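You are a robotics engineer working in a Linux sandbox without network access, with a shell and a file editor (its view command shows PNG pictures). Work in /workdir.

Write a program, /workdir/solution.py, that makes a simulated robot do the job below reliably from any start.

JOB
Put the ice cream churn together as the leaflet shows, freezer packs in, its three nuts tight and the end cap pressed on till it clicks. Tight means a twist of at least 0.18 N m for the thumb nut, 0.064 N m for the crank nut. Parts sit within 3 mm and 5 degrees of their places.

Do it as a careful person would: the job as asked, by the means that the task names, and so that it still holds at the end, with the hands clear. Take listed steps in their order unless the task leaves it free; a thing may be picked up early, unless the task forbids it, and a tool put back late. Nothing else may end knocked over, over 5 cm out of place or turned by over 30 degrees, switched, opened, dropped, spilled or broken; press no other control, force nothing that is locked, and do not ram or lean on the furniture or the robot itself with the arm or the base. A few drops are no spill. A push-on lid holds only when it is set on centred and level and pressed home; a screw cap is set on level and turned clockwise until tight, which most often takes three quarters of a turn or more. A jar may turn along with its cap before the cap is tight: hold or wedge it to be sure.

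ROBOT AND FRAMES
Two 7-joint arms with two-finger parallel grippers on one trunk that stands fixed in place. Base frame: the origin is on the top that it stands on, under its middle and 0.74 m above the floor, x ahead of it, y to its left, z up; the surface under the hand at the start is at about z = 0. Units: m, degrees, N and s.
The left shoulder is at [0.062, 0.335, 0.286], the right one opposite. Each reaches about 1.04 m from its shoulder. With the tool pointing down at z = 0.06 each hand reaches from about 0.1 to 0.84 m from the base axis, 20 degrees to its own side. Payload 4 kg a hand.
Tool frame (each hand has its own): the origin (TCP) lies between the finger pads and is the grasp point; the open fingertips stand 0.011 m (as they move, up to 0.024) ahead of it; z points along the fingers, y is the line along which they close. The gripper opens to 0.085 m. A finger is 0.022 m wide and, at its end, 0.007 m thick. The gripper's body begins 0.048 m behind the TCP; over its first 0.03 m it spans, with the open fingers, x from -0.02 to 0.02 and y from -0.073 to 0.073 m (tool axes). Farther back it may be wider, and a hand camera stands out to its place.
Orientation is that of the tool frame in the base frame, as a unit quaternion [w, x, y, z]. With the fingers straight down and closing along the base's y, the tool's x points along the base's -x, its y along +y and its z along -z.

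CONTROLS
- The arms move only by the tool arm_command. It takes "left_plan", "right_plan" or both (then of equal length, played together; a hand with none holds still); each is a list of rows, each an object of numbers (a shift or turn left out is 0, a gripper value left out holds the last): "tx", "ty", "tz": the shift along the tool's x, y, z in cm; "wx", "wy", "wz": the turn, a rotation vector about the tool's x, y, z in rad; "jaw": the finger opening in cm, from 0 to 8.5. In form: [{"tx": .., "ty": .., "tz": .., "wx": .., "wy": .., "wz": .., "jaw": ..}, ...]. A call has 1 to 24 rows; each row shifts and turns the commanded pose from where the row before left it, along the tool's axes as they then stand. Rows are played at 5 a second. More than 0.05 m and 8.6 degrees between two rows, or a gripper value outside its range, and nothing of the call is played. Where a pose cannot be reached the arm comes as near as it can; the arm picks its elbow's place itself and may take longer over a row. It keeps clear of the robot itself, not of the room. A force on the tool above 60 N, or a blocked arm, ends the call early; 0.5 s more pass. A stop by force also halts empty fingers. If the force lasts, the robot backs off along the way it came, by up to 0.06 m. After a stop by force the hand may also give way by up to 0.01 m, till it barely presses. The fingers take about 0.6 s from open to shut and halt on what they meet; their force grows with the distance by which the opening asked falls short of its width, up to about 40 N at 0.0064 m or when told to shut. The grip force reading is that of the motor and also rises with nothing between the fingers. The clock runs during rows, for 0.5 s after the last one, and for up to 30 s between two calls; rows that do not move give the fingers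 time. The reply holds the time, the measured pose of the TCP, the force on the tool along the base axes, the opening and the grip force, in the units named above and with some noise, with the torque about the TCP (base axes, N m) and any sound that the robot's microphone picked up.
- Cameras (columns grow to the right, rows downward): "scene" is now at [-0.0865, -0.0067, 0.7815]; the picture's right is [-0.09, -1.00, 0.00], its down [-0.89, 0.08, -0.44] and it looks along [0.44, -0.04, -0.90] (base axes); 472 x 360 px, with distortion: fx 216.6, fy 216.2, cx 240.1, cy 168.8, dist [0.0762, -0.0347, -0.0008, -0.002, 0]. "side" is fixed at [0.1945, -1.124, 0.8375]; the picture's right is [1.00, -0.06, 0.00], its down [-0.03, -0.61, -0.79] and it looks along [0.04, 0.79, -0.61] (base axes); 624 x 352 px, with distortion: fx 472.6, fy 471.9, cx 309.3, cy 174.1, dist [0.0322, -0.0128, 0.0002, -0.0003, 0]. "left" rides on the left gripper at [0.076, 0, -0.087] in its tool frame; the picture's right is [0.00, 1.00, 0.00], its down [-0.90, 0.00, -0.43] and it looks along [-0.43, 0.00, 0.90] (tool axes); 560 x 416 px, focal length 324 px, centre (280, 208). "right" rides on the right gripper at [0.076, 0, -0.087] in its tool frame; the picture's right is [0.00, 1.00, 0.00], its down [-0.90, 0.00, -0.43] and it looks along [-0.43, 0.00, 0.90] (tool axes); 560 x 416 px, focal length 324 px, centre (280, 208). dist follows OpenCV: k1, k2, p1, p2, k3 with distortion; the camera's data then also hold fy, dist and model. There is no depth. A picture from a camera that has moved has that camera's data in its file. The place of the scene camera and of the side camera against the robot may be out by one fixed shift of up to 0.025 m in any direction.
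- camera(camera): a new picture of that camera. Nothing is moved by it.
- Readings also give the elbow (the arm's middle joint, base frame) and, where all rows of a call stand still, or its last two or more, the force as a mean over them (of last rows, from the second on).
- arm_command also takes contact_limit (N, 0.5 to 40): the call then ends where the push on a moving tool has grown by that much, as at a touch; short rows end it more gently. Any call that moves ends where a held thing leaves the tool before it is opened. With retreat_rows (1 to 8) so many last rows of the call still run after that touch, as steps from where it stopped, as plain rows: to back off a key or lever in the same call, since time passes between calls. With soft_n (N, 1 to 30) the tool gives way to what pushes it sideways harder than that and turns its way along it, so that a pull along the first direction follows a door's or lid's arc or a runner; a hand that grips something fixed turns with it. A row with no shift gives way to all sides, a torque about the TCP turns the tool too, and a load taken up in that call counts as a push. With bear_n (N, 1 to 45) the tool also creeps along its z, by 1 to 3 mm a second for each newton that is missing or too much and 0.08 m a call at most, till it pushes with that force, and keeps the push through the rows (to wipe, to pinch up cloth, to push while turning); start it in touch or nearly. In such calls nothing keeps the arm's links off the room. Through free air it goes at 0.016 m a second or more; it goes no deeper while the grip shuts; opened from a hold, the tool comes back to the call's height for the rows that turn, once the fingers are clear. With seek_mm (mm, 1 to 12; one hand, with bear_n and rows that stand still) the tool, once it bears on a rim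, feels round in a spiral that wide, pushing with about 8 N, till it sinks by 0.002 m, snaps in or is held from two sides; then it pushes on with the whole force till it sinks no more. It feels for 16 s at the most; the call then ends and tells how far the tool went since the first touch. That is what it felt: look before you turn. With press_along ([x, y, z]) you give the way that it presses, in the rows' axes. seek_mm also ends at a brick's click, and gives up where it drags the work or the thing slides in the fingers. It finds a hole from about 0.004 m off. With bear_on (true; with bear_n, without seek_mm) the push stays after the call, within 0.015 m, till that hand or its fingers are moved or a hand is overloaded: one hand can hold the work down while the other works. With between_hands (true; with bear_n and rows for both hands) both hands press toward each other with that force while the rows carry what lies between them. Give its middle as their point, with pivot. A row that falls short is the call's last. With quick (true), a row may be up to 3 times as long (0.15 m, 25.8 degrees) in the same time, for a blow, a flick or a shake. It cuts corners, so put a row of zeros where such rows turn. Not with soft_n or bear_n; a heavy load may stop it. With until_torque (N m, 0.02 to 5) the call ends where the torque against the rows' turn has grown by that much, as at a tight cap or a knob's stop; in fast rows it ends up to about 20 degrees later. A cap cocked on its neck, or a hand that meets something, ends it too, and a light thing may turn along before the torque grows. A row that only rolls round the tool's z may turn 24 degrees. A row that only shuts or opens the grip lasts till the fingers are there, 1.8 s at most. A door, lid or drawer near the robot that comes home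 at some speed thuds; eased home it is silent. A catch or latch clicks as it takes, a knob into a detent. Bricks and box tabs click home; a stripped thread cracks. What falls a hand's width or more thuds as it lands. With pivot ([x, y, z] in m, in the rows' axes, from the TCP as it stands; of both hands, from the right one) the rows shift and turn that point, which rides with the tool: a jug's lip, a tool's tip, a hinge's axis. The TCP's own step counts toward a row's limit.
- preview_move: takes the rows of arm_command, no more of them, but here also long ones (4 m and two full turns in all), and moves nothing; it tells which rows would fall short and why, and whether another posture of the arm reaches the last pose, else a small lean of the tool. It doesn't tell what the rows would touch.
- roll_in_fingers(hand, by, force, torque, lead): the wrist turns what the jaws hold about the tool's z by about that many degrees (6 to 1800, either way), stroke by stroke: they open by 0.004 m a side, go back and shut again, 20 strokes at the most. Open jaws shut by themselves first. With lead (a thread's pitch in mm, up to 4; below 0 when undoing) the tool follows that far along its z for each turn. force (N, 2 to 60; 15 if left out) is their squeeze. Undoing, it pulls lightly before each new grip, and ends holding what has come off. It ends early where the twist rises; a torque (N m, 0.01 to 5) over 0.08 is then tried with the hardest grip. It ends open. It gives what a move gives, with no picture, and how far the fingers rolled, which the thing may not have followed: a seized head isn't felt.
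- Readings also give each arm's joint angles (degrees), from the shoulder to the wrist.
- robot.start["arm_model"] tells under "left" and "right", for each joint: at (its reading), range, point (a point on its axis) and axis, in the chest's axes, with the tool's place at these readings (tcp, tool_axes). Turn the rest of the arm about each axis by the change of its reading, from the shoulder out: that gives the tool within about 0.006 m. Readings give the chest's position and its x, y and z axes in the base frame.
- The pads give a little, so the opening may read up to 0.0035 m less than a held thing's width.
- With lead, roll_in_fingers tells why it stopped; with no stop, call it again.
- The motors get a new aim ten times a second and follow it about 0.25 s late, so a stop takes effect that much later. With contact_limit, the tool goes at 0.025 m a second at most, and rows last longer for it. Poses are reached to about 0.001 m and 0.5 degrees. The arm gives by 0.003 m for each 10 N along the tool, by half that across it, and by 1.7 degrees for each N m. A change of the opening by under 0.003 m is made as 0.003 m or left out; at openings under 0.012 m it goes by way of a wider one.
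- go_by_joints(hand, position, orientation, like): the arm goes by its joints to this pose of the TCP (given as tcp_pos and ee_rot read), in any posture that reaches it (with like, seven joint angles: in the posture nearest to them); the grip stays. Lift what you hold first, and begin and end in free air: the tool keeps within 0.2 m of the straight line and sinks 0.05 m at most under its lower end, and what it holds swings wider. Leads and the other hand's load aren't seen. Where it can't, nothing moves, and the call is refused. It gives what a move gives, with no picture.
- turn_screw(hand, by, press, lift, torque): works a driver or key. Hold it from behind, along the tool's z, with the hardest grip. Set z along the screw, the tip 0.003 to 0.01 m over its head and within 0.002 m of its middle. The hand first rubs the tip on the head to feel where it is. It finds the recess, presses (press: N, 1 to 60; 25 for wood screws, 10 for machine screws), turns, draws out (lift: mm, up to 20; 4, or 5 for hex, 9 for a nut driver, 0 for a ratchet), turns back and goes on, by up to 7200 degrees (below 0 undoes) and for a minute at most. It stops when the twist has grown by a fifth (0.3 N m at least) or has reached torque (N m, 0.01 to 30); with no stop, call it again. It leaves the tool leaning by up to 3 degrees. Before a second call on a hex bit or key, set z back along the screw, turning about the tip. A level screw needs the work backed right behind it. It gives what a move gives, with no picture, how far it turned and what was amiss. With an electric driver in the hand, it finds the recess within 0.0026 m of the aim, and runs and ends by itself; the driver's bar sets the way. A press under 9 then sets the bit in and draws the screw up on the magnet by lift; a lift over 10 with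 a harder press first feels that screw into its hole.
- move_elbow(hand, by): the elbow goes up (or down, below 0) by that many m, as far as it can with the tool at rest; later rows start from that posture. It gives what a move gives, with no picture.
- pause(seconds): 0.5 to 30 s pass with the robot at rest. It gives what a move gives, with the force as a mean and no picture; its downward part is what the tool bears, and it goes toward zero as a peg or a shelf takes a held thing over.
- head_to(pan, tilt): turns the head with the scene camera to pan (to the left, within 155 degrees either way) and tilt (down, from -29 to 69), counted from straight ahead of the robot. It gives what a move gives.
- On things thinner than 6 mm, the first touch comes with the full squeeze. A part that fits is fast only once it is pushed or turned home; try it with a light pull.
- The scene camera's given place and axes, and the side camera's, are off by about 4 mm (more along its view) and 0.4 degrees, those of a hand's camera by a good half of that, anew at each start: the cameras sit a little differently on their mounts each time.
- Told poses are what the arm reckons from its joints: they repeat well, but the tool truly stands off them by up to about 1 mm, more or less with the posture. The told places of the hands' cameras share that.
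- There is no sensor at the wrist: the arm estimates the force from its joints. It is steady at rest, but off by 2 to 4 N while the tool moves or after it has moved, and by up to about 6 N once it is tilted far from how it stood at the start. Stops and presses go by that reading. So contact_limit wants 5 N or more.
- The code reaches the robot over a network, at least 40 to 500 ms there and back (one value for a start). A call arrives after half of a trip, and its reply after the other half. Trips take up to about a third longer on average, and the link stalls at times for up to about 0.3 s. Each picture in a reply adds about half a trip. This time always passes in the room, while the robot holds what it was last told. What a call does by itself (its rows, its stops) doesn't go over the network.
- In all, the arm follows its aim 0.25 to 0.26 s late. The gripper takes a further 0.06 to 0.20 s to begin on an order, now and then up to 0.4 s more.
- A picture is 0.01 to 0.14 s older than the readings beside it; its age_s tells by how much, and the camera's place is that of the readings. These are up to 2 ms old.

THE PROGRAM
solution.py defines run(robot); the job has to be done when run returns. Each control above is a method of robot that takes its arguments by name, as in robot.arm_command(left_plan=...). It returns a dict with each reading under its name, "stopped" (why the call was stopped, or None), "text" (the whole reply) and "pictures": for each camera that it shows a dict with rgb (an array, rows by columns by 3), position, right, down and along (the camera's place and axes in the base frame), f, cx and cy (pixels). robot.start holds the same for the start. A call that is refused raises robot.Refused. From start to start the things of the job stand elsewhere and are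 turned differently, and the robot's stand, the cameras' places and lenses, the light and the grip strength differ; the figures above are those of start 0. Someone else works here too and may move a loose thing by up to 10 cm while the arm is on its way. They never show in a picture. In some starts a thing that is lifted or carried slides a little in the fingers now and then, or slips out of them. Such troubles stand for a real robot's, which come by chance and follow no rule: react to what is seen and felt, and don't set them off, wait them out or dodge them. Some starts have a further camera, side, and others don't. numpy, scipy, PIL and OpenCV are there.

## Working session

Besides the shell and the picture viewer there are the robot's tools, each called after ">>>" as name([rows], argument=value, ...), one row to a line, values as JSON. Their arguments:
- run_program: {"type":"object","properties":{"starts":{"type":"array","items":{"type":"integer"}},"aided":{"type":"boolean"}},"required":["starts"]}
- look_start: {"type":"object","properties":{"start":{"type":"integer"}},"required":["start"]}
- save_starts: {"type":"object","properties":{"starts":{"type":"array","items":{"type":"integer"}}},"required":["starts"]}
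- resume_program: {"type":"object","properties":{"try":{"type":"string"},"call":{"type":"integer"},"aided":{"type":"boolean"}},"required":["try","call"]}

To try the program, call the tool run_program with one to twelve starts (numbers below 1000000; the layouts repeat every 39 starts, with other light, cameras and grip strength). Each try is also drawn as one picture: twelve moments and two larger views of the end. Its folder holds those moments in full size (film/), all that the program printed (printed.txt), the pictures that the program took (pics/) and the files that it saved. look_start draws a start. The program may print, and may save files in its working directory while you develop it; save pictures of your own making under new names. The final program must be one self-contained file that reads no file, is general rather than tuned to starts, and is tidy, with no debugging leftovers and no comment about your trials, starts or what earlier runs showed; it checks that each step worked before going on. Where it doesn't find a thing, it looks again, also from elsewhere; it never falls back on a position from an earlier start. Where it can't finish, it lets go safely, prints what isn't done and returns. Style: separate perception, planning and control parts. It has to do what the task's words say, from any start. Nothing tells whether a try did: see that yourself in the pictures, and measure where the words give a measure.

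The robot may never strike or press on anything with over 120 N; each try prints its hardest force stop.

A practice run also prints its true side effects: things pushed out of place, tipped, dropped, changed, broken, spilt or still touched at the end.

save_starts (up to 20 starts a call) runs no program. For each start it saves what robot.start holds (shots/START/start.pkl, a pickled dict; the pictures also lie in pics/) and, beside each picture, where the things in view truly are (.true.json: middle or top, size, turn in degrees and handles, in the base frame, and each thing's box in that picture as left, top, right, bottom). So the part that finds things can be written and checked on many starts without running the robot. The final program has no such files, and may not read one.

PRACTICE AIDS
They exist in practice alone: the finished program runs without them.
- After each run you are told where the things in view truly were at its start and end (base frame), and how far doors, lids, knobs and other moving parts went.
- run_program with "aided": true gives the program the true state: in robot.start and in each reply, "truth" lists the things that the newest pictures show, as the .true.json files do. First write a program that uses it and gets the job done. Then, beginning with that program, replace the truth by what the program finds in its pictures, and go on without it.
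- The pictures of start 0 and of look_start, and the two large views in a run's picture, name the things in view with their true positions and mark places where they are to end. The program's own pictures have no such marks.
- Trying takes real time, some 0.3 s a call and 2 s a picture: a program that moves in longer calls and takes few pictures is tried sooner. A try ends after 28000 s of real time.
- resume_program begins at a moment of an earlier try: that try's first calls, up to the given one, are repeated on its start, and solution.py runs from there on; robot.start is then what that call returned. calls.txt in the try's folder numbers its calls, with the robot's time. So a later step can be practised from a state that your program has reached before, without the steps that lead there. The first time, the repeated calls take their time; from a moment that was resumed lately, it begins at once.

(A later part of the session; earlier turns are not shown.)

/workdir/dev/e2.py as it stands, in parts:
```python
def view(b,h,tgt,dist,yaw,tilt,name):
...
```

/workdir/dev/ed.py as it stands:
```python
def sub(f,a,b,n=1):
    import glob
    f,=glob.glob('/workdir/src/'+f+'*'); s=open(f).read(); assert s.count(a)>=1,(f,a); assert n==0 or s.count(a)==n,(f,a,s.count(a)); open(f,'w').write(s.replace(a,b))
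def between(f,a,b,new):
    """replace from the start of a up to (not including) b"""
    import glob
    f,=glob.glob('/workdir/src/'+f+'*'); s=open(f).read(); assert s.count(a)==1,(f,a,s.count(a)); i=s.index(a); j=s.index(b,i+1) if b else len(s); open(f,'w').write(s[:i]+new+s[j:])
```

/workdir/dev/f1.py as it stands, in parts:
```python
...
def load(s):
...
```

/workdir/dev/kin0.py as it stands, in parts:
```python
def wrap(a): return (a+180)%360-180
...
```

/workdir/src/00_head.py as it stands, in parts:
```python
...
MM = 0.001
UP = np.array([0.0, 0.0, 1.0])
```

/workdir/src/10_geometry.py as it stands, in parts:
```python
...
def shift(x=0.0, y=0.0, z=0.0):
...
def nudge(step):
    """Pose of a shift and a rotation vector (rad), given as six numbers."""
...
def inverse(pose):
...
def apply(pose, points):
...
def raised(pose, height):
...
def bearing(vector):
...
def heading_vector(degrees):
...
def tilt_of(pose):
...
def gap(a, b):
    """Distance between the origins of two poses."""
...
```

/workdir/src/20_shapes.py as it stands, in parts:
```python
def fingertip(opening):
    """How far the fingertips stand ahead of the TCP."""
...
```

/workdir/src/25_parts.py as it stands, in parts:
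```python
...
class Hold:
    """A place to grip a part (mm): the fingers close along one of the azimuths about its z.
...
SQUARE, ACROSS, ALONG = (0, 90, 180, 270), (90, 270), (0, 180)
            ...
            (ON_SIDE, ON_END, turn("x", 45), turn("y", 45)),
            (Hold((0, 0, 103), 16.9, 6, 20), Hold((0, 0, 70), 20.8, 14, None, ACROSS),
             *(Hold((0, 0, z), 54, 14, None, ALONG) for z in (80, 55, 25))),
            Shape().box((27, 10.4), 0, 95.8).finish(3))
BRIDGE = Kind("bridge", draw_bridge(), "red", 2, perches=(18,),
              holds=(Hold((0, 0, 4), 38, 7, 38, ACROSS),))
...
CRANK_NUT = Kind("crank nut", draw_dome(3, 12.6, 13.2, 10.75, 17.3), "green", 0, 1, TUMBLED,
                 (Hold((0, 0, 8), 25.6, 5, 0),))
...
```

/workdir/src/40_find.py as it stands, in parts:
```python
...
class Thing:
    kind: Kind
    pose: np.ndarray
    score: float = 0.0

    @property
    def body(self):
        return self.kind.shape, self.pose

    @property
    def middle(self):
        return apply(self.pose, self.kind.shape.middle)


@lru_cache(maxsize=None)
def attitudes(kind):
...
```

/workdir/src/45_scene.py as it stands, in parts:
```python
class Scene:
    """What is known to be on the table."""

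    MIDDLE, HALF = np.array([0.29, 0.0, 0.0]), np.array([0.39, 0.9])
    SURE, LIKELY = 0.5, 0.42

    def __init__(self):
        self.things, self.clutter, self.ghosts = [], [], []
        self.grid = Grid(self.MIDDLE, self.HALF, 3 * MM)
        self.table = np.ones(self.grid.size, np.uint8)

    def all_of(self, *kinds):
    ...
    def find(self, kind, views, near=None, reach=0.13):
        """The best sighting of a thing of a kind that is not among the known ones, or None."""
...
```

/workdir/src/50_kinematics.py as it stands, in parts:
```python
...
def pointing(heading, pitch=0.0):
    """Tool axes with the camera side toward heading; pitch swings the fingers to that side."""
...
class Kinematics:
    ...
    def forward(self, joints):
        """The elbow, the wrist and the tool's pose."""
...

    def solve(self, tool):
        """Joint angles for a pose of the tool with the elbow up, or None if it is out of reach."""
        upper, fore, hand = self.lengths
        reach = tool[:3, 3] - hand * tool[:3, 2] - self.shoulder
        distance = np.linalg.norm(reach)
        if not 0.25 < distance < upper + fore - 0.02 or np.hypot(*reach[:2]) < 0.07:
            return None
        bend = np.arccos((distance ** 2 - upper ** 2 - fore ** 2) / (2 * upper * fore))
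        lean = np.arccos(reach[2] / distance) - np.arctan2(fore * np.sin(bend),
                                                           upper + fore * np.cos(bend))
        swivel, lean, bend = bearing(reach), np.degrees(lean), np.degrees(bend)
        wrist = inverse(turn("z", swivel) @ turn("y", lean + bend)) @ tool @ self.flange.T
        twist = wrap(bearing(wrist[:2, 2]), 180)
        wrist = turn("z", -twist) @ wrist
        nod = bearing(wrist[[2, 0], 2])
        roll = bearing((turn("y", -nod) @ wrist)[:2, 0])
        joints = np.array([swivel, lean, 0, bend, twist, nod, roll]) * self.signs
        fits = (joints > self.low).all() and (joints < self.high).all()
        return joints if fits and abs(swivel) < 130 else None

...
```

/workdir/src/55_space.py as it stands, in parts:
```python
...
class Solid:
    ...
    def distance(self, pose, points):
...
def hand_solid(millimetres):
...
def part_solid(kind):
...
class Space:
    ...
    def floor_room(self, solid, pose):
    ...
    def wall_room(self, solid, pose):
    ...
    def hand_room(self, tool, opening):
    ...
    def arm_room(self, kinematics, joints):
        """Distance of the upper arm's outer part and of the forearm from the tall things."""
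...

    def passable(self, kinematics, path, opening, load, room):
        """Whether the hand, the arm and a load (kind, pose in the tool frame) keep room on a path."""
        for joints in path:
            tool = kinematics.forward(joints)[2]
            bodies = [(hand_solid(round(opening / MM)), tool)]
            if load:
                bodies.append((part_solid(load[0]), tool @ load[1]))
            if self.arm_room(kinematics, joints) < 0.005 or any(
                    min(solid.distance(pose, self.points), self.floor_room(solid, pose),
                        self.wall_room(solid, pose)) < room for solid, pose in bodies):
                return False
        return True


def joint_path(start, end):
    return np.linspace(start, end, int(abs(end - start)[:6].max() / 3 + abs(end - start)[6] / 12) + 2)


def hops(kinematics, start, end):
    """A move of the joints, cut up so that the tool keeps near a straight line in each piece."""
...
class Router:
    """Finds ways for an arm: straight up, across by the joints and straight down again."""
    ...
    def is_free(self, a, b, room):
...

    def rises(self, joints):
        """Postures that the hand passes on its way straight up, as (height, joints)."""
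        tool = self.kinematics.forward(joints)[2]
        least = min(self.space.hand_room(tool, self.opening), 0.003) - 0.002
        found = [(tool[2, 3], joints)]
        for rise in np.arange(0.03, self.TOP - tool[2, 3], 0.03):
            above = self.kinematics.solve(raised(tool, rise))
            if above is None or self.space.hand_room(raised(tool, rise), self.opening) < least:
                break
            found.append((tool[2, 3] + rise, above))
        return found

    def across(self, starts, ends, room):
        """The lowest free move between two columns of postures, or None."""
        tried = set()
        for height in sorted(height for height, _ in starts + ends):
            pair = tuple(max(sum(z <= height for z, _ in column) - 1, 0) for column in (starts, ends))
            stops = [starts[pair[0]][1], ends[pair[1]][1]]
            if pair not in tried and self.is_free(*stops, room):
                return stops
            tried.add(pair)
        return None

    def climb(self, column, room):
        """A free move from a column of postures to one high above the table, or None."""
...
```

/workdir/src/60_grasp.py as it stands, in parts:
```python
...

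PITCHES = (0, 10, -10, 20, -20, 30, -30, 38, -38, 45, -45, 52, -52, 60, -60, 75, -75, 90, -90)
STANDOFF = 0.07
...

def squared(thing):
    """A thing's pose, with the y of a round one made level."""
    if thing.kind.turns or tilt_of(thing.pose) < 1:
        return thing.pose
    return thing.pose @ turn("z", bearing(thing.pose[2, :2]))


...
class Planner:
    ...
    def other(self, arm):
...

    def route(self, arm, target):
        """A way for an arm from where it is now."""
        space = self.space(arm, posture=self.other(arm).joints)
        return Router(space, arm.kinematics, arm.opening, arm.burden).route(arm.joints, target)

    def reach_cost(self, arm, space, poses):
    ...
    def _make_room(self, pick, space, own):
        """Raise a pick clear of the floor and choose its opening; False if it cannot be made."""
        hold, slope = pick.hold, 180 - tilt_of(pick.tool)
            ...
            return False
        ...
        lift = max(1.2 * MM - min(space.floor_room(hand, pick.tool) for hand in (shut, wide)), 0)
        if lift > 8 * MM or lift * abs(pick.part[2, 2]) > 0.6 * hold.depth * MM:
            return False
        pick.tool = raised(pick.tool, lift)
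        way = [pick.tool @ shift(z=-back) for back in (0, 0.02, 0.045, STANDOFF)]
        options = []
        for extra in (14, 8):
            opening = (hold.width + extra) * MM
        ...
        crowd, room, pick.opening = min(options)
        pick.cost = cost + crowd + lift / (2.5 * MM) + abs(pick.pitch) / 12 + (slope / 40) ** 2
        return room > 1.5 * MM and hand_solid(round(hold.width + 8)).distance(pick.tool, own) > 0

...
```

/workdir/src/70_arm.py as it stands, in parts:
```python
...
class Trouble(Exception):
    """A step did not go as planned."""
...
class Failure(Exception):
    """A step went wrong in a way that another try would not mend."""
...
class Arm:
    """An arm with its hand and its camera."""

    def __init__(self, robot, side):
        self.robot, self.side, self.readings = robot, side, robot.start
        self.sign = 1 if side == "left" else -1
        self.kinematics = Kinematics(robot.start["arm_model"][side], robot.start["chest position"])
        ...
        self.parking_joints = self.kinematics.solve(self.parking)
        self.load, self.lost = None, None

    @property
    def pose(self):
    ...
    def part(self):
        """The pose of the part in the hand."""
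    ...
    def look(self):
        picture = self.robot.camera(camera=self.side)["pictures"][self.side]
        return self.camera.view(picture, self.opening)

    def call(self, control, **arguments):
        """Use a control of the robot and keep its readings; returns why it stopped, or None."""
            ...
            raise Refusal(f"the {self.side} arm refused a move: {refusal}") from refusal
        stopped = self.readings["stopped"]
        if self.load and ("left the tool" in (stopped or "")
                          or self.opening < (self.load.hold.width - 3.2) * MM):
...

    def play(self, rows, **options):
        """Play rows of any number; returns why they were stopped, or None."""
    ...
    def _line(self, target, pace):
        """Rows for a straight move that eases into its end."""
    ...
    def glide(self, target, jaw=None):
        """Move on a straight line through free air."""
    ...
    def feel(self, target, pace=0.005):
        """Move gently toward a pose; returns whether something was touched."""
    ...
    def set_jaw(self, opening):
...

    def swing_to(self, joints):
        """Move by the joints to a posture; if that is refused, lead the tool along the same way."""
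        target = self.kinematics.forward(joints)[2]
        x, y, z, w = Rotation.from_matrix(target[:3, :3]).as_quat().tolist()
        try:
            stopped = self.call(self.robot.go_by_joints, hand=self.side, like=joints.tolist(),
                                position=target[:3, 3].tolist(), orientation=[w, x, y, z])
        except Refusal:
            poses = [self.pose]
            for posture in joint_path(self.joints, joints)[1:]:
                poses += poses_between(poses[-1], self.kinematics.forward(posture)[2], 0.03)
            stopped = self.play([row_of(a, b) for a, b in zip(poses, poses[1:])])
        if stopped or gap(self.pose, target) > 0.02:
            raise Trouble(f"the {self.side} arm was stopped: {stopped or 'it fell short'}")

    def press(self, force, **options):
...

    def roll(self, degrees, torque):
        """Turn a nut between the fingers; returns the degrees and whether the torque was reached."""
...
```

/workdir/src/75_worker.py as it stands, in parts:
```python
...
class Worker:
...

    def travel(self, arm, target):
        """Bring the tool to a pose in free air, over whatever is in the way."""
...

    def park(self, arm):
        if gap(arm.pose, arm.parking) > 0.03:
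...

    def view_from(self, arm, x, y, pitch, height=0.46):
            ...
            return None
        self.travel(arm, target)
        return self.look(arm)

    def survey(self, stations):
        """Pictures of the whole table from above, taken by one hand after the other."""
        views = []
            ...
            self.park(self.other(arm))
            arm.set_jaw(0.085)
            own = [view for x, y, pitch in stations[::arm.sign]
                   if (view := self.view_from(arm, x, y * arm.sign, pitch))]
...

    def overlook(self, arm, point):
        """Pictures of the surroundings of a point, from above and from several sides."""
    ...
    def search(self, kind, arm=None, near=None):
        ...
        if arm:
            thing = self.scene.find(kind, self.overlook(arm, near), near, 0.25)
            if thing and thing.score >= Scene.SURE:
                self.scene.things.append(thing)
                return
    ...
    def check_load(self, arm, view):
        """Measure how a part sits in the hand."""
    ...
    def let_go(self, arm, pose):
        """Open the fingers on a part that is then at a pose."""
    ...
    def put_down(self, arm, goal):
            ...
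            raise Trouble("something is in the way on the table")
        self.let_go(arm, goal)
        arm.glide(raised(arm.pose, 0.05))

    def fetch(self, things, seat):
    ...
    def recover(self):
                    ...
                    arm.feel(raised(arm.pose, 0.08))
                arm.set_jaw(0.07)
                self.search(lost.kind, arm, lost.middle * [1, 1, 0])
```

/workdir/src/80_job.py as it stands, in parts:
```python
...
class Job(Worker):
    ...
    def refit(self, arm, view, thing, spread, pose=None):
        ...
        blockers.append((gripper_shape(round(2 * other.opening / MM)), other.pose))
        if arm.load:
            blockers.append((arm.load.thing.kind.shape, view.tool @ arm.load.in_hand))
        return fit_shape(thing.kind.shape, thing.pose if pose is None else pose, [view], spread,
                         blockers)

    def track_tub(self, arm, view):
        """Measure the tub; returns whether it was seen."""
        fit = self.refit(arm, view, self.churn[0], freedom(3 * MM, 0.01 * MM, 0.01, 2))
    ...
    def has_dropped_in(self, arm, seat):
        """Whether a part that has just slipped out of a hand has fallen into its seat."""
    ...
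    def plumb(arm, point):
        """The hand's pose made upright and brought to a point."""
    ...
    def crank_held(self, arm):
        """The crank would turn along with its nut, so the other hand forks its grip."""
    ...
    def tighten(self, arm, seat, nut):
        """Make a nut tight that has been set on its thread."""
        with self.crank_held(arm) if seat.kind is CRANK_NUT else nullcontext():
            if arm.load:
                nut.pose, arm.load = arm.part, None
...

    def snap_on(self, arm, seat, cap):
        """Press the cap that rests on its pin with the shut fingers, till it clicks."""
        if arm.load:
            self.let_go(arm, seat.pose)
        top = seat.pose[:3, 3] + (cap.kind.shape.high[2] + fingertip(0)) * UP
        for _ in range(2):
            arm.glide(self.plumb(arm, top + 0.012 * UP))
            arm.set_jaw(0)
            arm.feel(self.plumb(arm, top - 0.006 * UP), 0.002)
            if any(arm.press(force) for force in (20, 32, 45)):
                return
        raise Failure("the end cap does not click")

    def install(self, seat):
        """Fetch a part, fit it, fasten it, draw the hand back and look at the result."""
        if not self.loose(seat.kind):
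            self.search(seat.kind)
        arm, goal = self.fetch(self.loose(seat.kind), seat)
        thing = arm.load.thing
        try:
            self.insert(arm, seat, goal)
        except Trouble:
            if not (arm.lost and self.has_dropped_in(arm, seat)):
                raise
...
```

```bash
cd /workdir/dev; cp -r ../src ../tmp/src_017; python - <<'E'
from ed import *
# kinematics: wrist near a given posture
sub('50','''    def solve(self, tool):
        """Joint angles for a pose of the tool with the elbow up, or None if it is out of reach."""
''','''    def solve(self, tool, near=np.zeros(7)):
        """Joint angles for a pose of the tool, or None if it is out of reach.

        The elbow is up, and the wrist is turned the way that is nearer to a given posture.
        """
''')
sub('50','''        twist = wrap(bearing(wrist[:2, 2]), 180)
''','''        twist = near[4] * self.signs[4]
        twist += wrap(bearing(wrist[:2, 2]) - twist, 180)
''')
between('55','    def passable(','def joint_path','''    def room(self, kinematics, joints, opening, load):
        """The least room of the hand, the arm and a load (kind, pose in the tool frame)."""
        tool = kinematics.forward(joints)[2]
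        bodies = [(hand_solid(round(opening / MM)), tool)]
        if load:
            bodies.append((part_solid(load[0]), tool @ load[1]))
        rooms = [min(solid.distance(pose, self.points), self.floor_room(solid, pose),
                     self.wall_room(solid, pose)) for solid, pose in bodies]
        return min(*rooms, 4 * self.arm_room(kinematics, joints))

    def passable(self, kinematics, path, opening, load, room):
        """Whether a path keeps some room; with none asked for, it may lead out of a tight spot."""
        need = room or -np.inf
        for joints in path:
            here = self.room(kinematics, joints, opening, load)
            if here < need:
                return False
            need = room or min(max(need, here - 1.5 * MM), 2 * MM)
        return True


''')
between('55','    def rises(','    def across','''    def rises(self, joints, least=0.0):
        """Postures on the hand's way straight up, as (height, joints), from a least rise on."""
        tool = self.kinematics.forward(joints)[2]
        room = min(self.space.hand_room(tool, self.opening), 0.003) - 0.002
        found = [(tool[2, 3], joints)]
        for rise in np.arange(0.03, self.TOP - tool[2, 3], 0.03):
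            above = self.kinematics.solve(raised(tool, rise), found[-1][1])
            if above is None or abs(above - found[-1][1]).max() > 60 or self.space.hand_room(
                    raised(tool, rise), self.opening) < room:
                break
            found.append((tool[2, 3] + rise, above))
        return found[min(round(least / 0.03), len(found) - 1):]

''')
between('55','    def route(',None,'''    def route(self, joints, target, least=0.0):
        """The posture to rise to and those to swing through toward a target, or None."""
        end = self.kinematics.solve(target)
        if end is None or self.space.hand_room(target, self.opening) < 0:
            return None
        starts, ends = self.rises(joints, least), self.rises(end, least)
        for room in (0.02, 0.008, 0.002, 0):
            stops = self.across(starts, ends, room)
            if not stops and (out := self.climb(starts, room)) and (back := self.climb(ends, room)):
                stops = out + back[::-1] if self.is_free(out[1], back[1], room) else None
            if stops:
                return stops[0], [hop for a, b in zip(stops, stops[1:])
                                  for hop in hops(self.kinematics, a, b)]
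        return None
''')
sub('60','''    def route(self, arm, target):
        """A way for an arm from where it is now."""
        space = self.space(arm, posture=self.other(arm).joints)
        return Router(space, arm.kinematics, arm.opening, arm.burden).route(arm.joints, target)
''','''    def route(self, arm, target, least=0.0):
        """A way for an arm from where it is now, with a least rise at both ends."""
        space = self.space(arm, posture=self.other(arm).joints)
        router = Router(space, arm.kinematics, arm.opening, arm.burden)
        return router.route(arm.joints, target, least)
''')
# grasps from either end
between('60','PITCHES =','def squared','''PITCHES = tuple(side * pitch for pitch in (0, 10, 20, 30, 38, 45, 52, 60, 75, 90, 105, 120, 128, 135,
                                           142, 150, 165, 180) for side in (1, -1))[1:-1]
STANDOFF = 0.07


@lru_cache(maxsize=None)
def grasp_pose(hold, azimuth, pitch):
    """The tool in a part's frame, set so that the pads' lowest corner is at the hold's depth.

    With a pitch beyond 90 degrees the hand comes from the part's lower end.
    """
    side, point = 1 if pitch >= 0 else -1, np.array(hold.point) * MM
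    if abs(pitch) > 90:
        over = shift(*point) @ nudge(np.r_[0, 0, 0, np.pi * heading_vector(azimuth)]) @ shift(*-point)
        return over @ grasp_pose(hold, azimuth, pitch - 180 * side)
    corner = shift(-side * 11 * MM, 0, fingertip(hold.width * MM))
    aside = -side * (11 - abs(pitch) * 19 / 90) * heading_vector(azimuth + 90)
    point = point + (aside - hold.depth * UP) * MM
    return shift(*point) @ pointing(azimuth + 90, pitch) @ inverse(corner)


''')
sub('60','''        if lift > 8 * MM or lift * abs(pick.part[2, 2]) > 0.6 * hold.depth * MM:
            return False
        pick.tool = raised(pick.tool, lift)
''','''        pick.tool = raised(pick.tool, lift)
        if pick.bite < 2 * MM or lift * abs(pick.part[2, 2]) > 0.6 * hold.depth * MM:
            return False
''')
sub('60','''    @property
    def standoff(self):
''','''    @property
    def bite(self):
        """How far the pads reach down past the point of the hold."""
        corners = [(x * 11 * MM, 0, fingertip(self.hold.width * MM)) for x in (1, -1)]
        point = apply(self.part, np.array(self.hold.point) * MM)
        return point[2] - apply(self.tool, np.array(corners))[:, 2].min()

    @property
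    def standoff(self):
''')
sub('60','lift / (2.5 * MM)','min(lift / (2.5 * MM), 3)')
sub('60','abs(pick.pitch) / 12','min(abs(pick.pitch), 90) / 12')
sub('25','''            (Hold((0, 0, 103), 16.9, 6, 20), Hold((0, 0, 70), 20.8, 14, None, ACROSS),
             *(Hold((0, 0, z), 54, 14, None, ALONG) for z in (80, 55, 25))),
''','''            (Hold((0, 0, 103), 16.9, 6, 20),
             *(Hold((0, 0, z), width, 12, None, azimuths) for z in (80, 55, 30, 8)
               for width, azimuths in ((20.8, ACROSS), (54, ALONG)))),
''')
# arm
between('70','    def swing_to(','    def roll(','''    def swing_to(self, joints):
        """Move by the joints to a posture."""
        target = self.kinematics.forward(joints)[2]
        x, y, z, w = Rotation.from_matrix(target[:3, :3]).as_quat().tolist()
        stopped = self.call(self.robot.go_by_joints, hand=self.side, like=joints.tolist(),
                            position=target[:3, 3].tolist(), orientation=[w, x, y, z])
        if stopped or gap(self.pose, target) > 0.02:
            raise Trouble(f"the {self.side} arm was stopped: {stopped or 'it fell short'}")

    def press(self, force, **options):
        """Push straight down with a force."""
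        down = (-self.pose[2, :3]).tolist()
        self.play([{"tz": 0}] * 10, bear_n=force, press_along=down, **options)

''')
sub('70','''        self.load, self.lost = None, None

''','''        self.load, self.lost, self.heard_click = None, None, False

''')
sub('70','''        picture = self.robot.camera(camera=self.side)["pictures"][self.side]
        return self.camera.view(picture, self.opening)
''','''        reply = self.robot.camera(camera=self.side)
        self.listen(reply)
        return self.camera.view(reply["pictures"][self.side], self.opening)

    def listen(self, reply):
        self.heard_click |= any(sound in reply.get("text", "") for sound in ("snap", "click"))
''')
sub('70','''        stopped = self.readings["stopped"]
''','''        self.listen(self.readings)
        stopped = self.readings["stopped"]
''')
# worker
between('75','    def travel(','    def park(','''    def cross(self, arm, target, least):
        """Rise and swing over a target; returns False if that has to be planned anew."""
        route = self.planner.route(arm, target, least)
        if route is None:
            raise Trouble(f"the {arm.side} arm has no free way")
        start, stops = route
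        rise = (arm.kinematics.forward(start)[2] - arm.kinematics.forward(arm.joints)[2])[2, 3]
        if rise > 0.002:
            arm.glide(raised(arm.pose, rise))
        if abs(arm.joints - start).max() > 25:
            return False
        try:
            for joints in stops:
                arm.swing_to(joints)
        except Refusal:
            return False
        return True

    def travel(self, arm, target):
        """Bring the tool to a pose in free air, over whatever is in the way."""
        if not any(self.cross(arm, target, least) for least in (0, 0.03, 0.06, 0.12)):
            raise Trouble(f"the {arm.side} arm finds no way")
        if gap(target, arm.pose) > 0.003:
            arm.glide(target)
        if gap(target, arm.pose) > 0.01:
            raise Trouble(f"the {arm.side} arm fell short")

''')
sub('75','''        self.travel(arm, target)
        return self.look(arm)
''','''        self.travel(arm, target)
        if arm.opening < 0.08:
            arm.set_jaw(0.085)
        return self.look(arm)
''')
sub('75','''            arm.set_jaw(0.085)
            own =''','''            own =''')
sub('75','''        if arm:
            thing = self.scene.find(kind, self.overlook(arm, near), near, 0.25)
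''','''        if arm and (views := self.overlook(arm, near)):
            thing = self.scene.find(kind, views, near, 0.25)
''')
sub('75','''        self.let_go(arm, goal)
        arm.glide(raised(arm.pose, 0.05))
''','''        top = apply(goal, arm.load.thing.kind.shape.corners)[:, 2].max()
        self.let_go(arm, goal)
        arm.glide(raised(arm.pose, max(top + 0.045 - arm.pose[2, 3], 0.05)))
''')
sub('75','''                arm.set_jaw(0.07)
''','')
sub('45','MIDDLE, HALF = np.array([0.29, 0.0, 0.0]), np.array([0.39, 0.9])','MIDDLE, HALF = np.array([0.32, 0.0, 0.0]), np.array([0.42, 0.9])')
E
cat ../src/40_find.py | sed -n 60,205p
```

```text
    for outline in outlines:
        corners = (np.clip(outline, -2000, 2000) * 16).astype(np.int32)
        cv2.fillConvexPoly(mask, cv2.convexHull(corners), 1, shift=4)
    return mask


def silhouette(view, hulls, grow=0):
    """Mask of convex point sets in a view."""
    ahead = [hull for hull in hulls if view.local(hull)[:, 2].max() > 0.02]
    mask = fill_hulls(view.rgb.shape[:2], [view.project(hull) for hull in ahead])
    return cv2.dilate(mask, np.ones((2 * grow + 1, 2 * grow + 1), np.uint8))


def hulls_of(shape, pose):
    return [apply(pose, hull) for hull in shape.hulls]


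class Grid:
    """Square cells in a level plane about a middle point; columns run along x and rows along y."""

    def __init__(self, middle, half, cell):
        counts = np.ceil(np.broadcast_to(half, 2) / cell).astype(int)
        self.cell, self.size = cell, tuple(2 * counts[::-1] + 1)
        self.corner = np.array(middle, float) - np.r_[counts * cell, 0]

    def point(self, row, column):
        return self.corner + np.array([column, row, 0]) * self.cell

    def peak(self, values):
        return self.point(*np.unravel_index(values.argmax(), values.shape))

    def _mapping(self, view):
        rays = view.camera[:3, :3].T @ np.c_[np.eye(3)[:, :2] * self.cell, self.corner - view.eye]
        return np.r_[rays[:2] * view.focal + np.outer(view.centre, rays[2]), rays[2:]]

    def sample(self, view, image):
        """An image of a view, laid onto the plane."""
        return cv2.warpPerspective(image, self._mapping(view), self.size[::-1],
                                   flags=cv2.INTER_LINEAR | cv2.WARP_INVERSE_MAP)

    def show(self, view, values):
        """Values of the cells as they appear in a view."""
        return cv2.warpPerspective(values, self._mapping(view), view.rgb.shape[1::-1])

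    def shadow(self, hulls, eye):
        """The cells that convex point sets cover as seen from the eye."""
        rays = [hull - eye for hull in hulls]
        cast = [eye + ray * (self.corner[2] - eye[2]) / np.minimum(ray[:, 2:], -0.02)
                for ray in rays]
        return fill_hulls(self.size, [(hull - self.corner)[:, :2] / self.cell for hull in cast])


class Evidence:
    """Where a colour shows in some views, within the table and beside known bodies."""

    def __init__(self, colour, views, hulls, grid, table):
        self.views = list(views)
        self.open = {view: (grid.show(view, table) > silhouette(view, hulls + view.robot, 2))
                     .astype(np.float32) for view in views}
        self.colour = {view: colour_map(view, colour) * self.open[view] for view in views}

    def share(self, grid):
        """For each cell, the share of the views that show the colour there."""
        seen = sum(grid.sample(view, self.open[view]) for view in self.views)
        return sum(grid.sample(view, self.colour[view]) for view in self.views) / (seen + 0.3)

    def best_views(self, points, count):
        """The nearest views among those that show most of the points."""
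        def merit(view):
            pixels = view.project(points)
            column, row = pixels[view.frames(pixels)].astype(int).T
            distance = np.linalg.norm(points.mean(0) - view.eye)
            return self.open[view][row, column].sum() / len(points) / distance
        merits = {view: merit(view) for view in self.views}
        ranked = sorted(self.views, key=merits.get, reverse=True)
        return [view for view in ranked[:count] if merits[view] > 0.15 * merits[ranked[0]]]

    def match(self, patch, pose, views):
        """How well a patch is filled with the colour, less how much of it spills round the patch."""
        totals = np.zeros((2, 2))
        for view in views:
            inside = silhouette(view, hulls_of(patch, pose))
            near, far = (cv2.dilate(inside, np.ones((n, n), np.uint8)) for n in (3, 9))
            for total, mask in zip(totals, (inside > 0, far > near)):
                seen = max(self.open[view][mask].sum(), 0.5 * mask.sum())
                total += self.colour[view][mask].sum(), seen
        filled, spilt = totals[:, 0] / (totals[:, 1] + 15)
        return filled - spilt


@dataclass(eq=False)
class Thing:
    kind: Kind
    pose: np.ndarray
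    score: float = 0.0

    @property
    def body(self):
        return self.kind.shape, self.pose

    @property
    def middle(self):
        return apply(self.pose, self.kind.shape.middle)


@lru_cache(maxsize=None)
def attitudes(kind):
    """The rotations in which a kind is looked for."""
    step = 15 if kind.shape.radius < 0.08 else 6
    found = []
    for rest in kind.rests:
        period = 360 if abs(rest[2, 2]) < 0.999 else 360 // kind.turns if kind.turns else 1
        found += [turn("z", yaw) @ rest for yaw in range(0, period, step if kind.turns else 20)]
    return found


def lowest(shape, pose):
    return apply(pose, shape.corners)[:, 2].min()


def set_on(shape, pose, level):
    return raised(pose, level - lowest(shape, pose))


def guess_poses(kind, evidence, spot, level):
    """Poses near a spot, best first, in which the kind's outline covers the most of its colour."""
    patch = kind.patch
    slack = 0.01 + 0.8 * np.linalg.norm((patch.high - patch.low)[:2]) / 2
    cell = np.clip(patch.radius / 25, 0.8 * MM, 4 * MM)
    views = evidence.best_views(spot + 0.5 * np.r_[np.eye(3), -np.eye(3)] * slack, 3)
    if not views:
        return []
    stamp = Grid(spot, 1.2 * patch.radius, cell)
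    window = Grid(spot, 1.2 * patch.radius + slack, cell)
    fields = [window.sample(view, evidence.colour[view] - 0.4 * evidence.open[view])
              for view in views]
    guesses = []
    for attitude in attitudes(kind):
        pose = shift(*(spot - apply(attitude, patch.middle))) @ attitude
        pose = set_on(kind.shape, pose, level)
        hulls = hulls_of(patch, pose)
        votes = sum(cv2.matchTemplate(values, stamp.shadow(hulls, view.eye).astype(np.float32),
                                      cv2.TM_CCORR) for view, values in zip(views, fields))
        offset = window.peak(votes) - stamp.corner
        guesses.append((votes.max(), shift(*offset) @ pose))
    return [pose for _, pose in sorted(guesses, key=lambda guess: -guess[0])]
```

```bash
cd /workdir/dev; python - <<'E'
from ed import *
sub('70','''        """Push straight down with a force."""
        down = (-self.pose[2, :3]).tolist()
        self.play([{"tz": 0}] * 10, bear_n=force, press_along=down, **options)
''','''        """Push straight down with a force, and take most of it off again."""
        down = (-self.pose[2, :3]).tolist()
        self.play([{"tz": 0}] * 10, bear_n=force, press_along=down, **options)
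        self.play(self._line(raised(self.pose, 0.8 * self.GIVE * force), 0.003))
''')
sub('70','''    """An arm with its hand and its camera."""

''','''    """An arm with its hand and its camera."""

    GIVE = 0.3 * MM

''')
between('80','    def snap_on(','    def install(','''    def snap_on(self, arm, seat, cap):
        """Press the cap onto its pin till it clicks: in the fingers first, then with their tips."""
        if arm.load:
            for force in (20, 32):
                if not arm.heard_click:
                    arm.press(force)
            self.let_go(arm, seat.pose)
        top = seat.pose[:3, 3] + (cap.kind.shape.high[2] + fingertip(0)) * UP
        for force in (32, 45, 45, None):
            arm.glide(self.plumb(arm, top + 0.012 * UP))
            if arm.heard_click:
                return
            if force:
                arm.set_jaw(0)
                arm.feel(self.plumb(arm, top - 0.006 * UP), 0.002)
                arm.press(force)
        raise Failure("the end cap does not click")

''')
sub('80','''        thing = arm.load.thing
        try:
''','''        thing, arm.heard_click = arm.load.thing, False
        try:
''')
sub('80','''        with self.crank_held(arm) if seat.kind is CRANK_NUT else nullcontext():
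''','''        if arm.load:
            self.check_load(arm, self.look(arm))
            if max(tilt_of(arm.part), 180 - tilt_of(arm.pose)) > 6:
                arm.feel(raised(arm.pose, 0.04))
                raise Trouble(f"the {nut.kind.name} sits askew")
        with self.crank_held(arm) if seat.kind is CRANK_NUT else nullcontext():
''')
sub('80','''            if not (arm.lost and self.has_dropped_in(arm, seat)):''','''            if not (arm.lost and self.has_dropped_in(arm, seat)):''')
E
sed -i 's/    before = self.pose; r = old(self, force, \*\*k); note(.  press., force, r, delta(before, self.pose)); return r/    before = self.pose; r = old(self, force, **k); note("  press", force, self.heard_click, delta(before, self.pose), np.array(self.readings[self.side + "_wrist_force"])); return r/' trace.py; grep -n '"  press"' trace.py | head -2; cat f1.py | head -30; ls ../runs/014_start*/state01.pkl ../runs/017_start*/state01.pkl ../runs/013_start*/state01.pkl 2>/dev/null | wc -l; python -c "
import pickle; a=pickle.load(open('/workdir/tmp/allt.pkl','rb')); print(type(a), list(a)[:5]); print(a[37])" | cut -c1-1500
```

```text
80:    before = self.pose; r = old(self, force, **k); note("  press", force, self.heard_click, delta(before, self.pose), np.array(self.readings[self.side + "_wrist_force"])); return r
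from c3 import *
KN={'churn tub':TUB,'cream can':CAN,'dasher shaft':SHAFT,'paddle':PADDLE,'can lid':LID,'freezer pack':PACK,'bridge':BRIDGE,'thumb nut':THUMB_NUT,'bushing':BUSHING,'crank':CRANK,'crank grip':GRIP}
def robot_hulls(s,v):
    d=pickle.load(open(f'/workdir/shots/{s}/start.pkl','rb')); H=list(MAST)
    for h in('left','right'):
        K=Kinematics(d['arm_model'][h],d['chest position']); H.append(rod(K.shoulder*[1,1,0],K.shoulder+[0,0,.06],0.056))
    return H+[h for b in gripper_bodies(v) for h in hulls_of(*b)]
def load(s):
    vs=prep(survey(s))
    for v in vs: v.robot=robot_hulls(s,v)
    return vs
def cmp(s,t):
    T=[x for x in ALLT[s] if KN[x['name']] is t.kind]
    if not T: return ''
    x=min(T,key=lambda x:np.linalg.norm(t.middle-x['centre'])); e=(t.middle-x['centre'])*1000
    tl=x['tilt']; ye=wrap(yaw_of(t.pose)-x['yaw'],360/t.kind.turns) if t.kind.turns and tl<20 else 0
    bad=np.linalg.norm(e)>4 or abs(tilt_of(t.pose)-tl)>8 or abs(ye)>5
    if t.kind is THUMB_NUT and np.linalg.norm(e)>30: return ''
    return f"{'BAD' if bad else 'ok'} e{e.round(1)} tilt{tl} ye{ye:.0f}"
if __name__=='__main__':
    verbose='-v' in sys.argv
    for s in [int(a) for a in sys.argv[1:] if a!='-v'] or sorted(SURV):
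        vs=load(s); sc=Scene(); t00=time.time(); sc.outline_table(vs); low=[]
        sc.stock(vs)
        for kind in SEARCH_ORDER:
            if len(sc.all_of(kind))<kind.count: print(s,kind.name,'NONE')
        for t in sc.things:
            c=cmp(s,t); low.append(f'{t.score:.2f}'[1:])
            if verbose or 'BAD' in c or t.score<0.55: print(s,t.kind.name,t.middle.round(3),f'tilt {tilt_of(t.pose):.0f} yaw {yaw_of(t.pose):.0f}',c,round(t.score,2))
        print(s,f'{time.time()-t00:.0f}s',*low)
32
<class 'dict'> [0, 1, 2, 3, 4]
[{'name': 'churn tub', 'centre': [0.28, 0.055, 0.084], 'size': [0.232, 0.183, 0.168], 'yaw': -85.0, 'tilt': 0, 'foot_top_z': [0.0, 0.168], 'box': [0, 0, 229, 98]}, {'name': 'cream can', 'centre': [0.402, 0.427, 0.067], 'size': [0.088, 0.088, 0.118], 'yaw': 102.0, 'tilt': 0, 'foot_top_z': [0.008, 0.126], 'box': [418, 75, 557, 173]}, {'name': 'dasher shaft', 'centre': [0.462, 0.25, 0.101], 'size': [0.02, 0.02, 0.18], 'yaw': -90.0, 'tilt': 0, 'foot_top_z': [0.011, 0.191], 'box': [308, 152, 337, 217]}, {'name': 'paddle', 'centre': [0.468, -0.38, 0.02], 'size': [0.076, 0.076, 0.028], 'yaw': -66.0, 'tilt': 12, 'foot_top_z': [-0.005, 0.045]}, {'name': 'paddle', 'centre': [0.34, -0.21, 0.022], 'size': [0.076, 0.076, 0.028], 'yaw': -45.0, 'tilt': 0, 'foot_top_z': [0.008, 0.036]}, {'name': 'paddle', 'centre': [0.475, -0.211, 0.022], 'size': [0.076, 0.076, 0.028], 'yaw': 95.0, 'tilt': 0, 'foot_top_z': [0.008, 0.036], 'box': [0, 161, 12, 167]}, {'name': 'can lid', 'centre': [0.241, 0.368, 0.019], 'size': [0.092, 0.092, 0.022], 'yaw': 102.0, 'tilt': 0, 'foot_top_z': [0.008, 0.03], 'box': [405, 0, 448, 7]}, {'name': 'freezer pack', 'centre': [0.172, 0.267, 0.055], 'size': [0.054, 0.021, 0.11], 'yaw': -88.0, 'tilt': 0, 'foot_top_z': [0.0, 0.11]}, {'name':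 'freezer pack', 'centre': [0.436, 0.176, 0.055], 'size': [0.054, 0.021, 0.11], 'yaw': -10.0, 'tilt': 0, 'foot_top_z': [0.0, 0.11], 'box': [243, 115, 271, 178]}, {'name': 'freezer pack', 'centre': [0.34, 0.25, 0.063], 'size': [0.054, 0.021,
```

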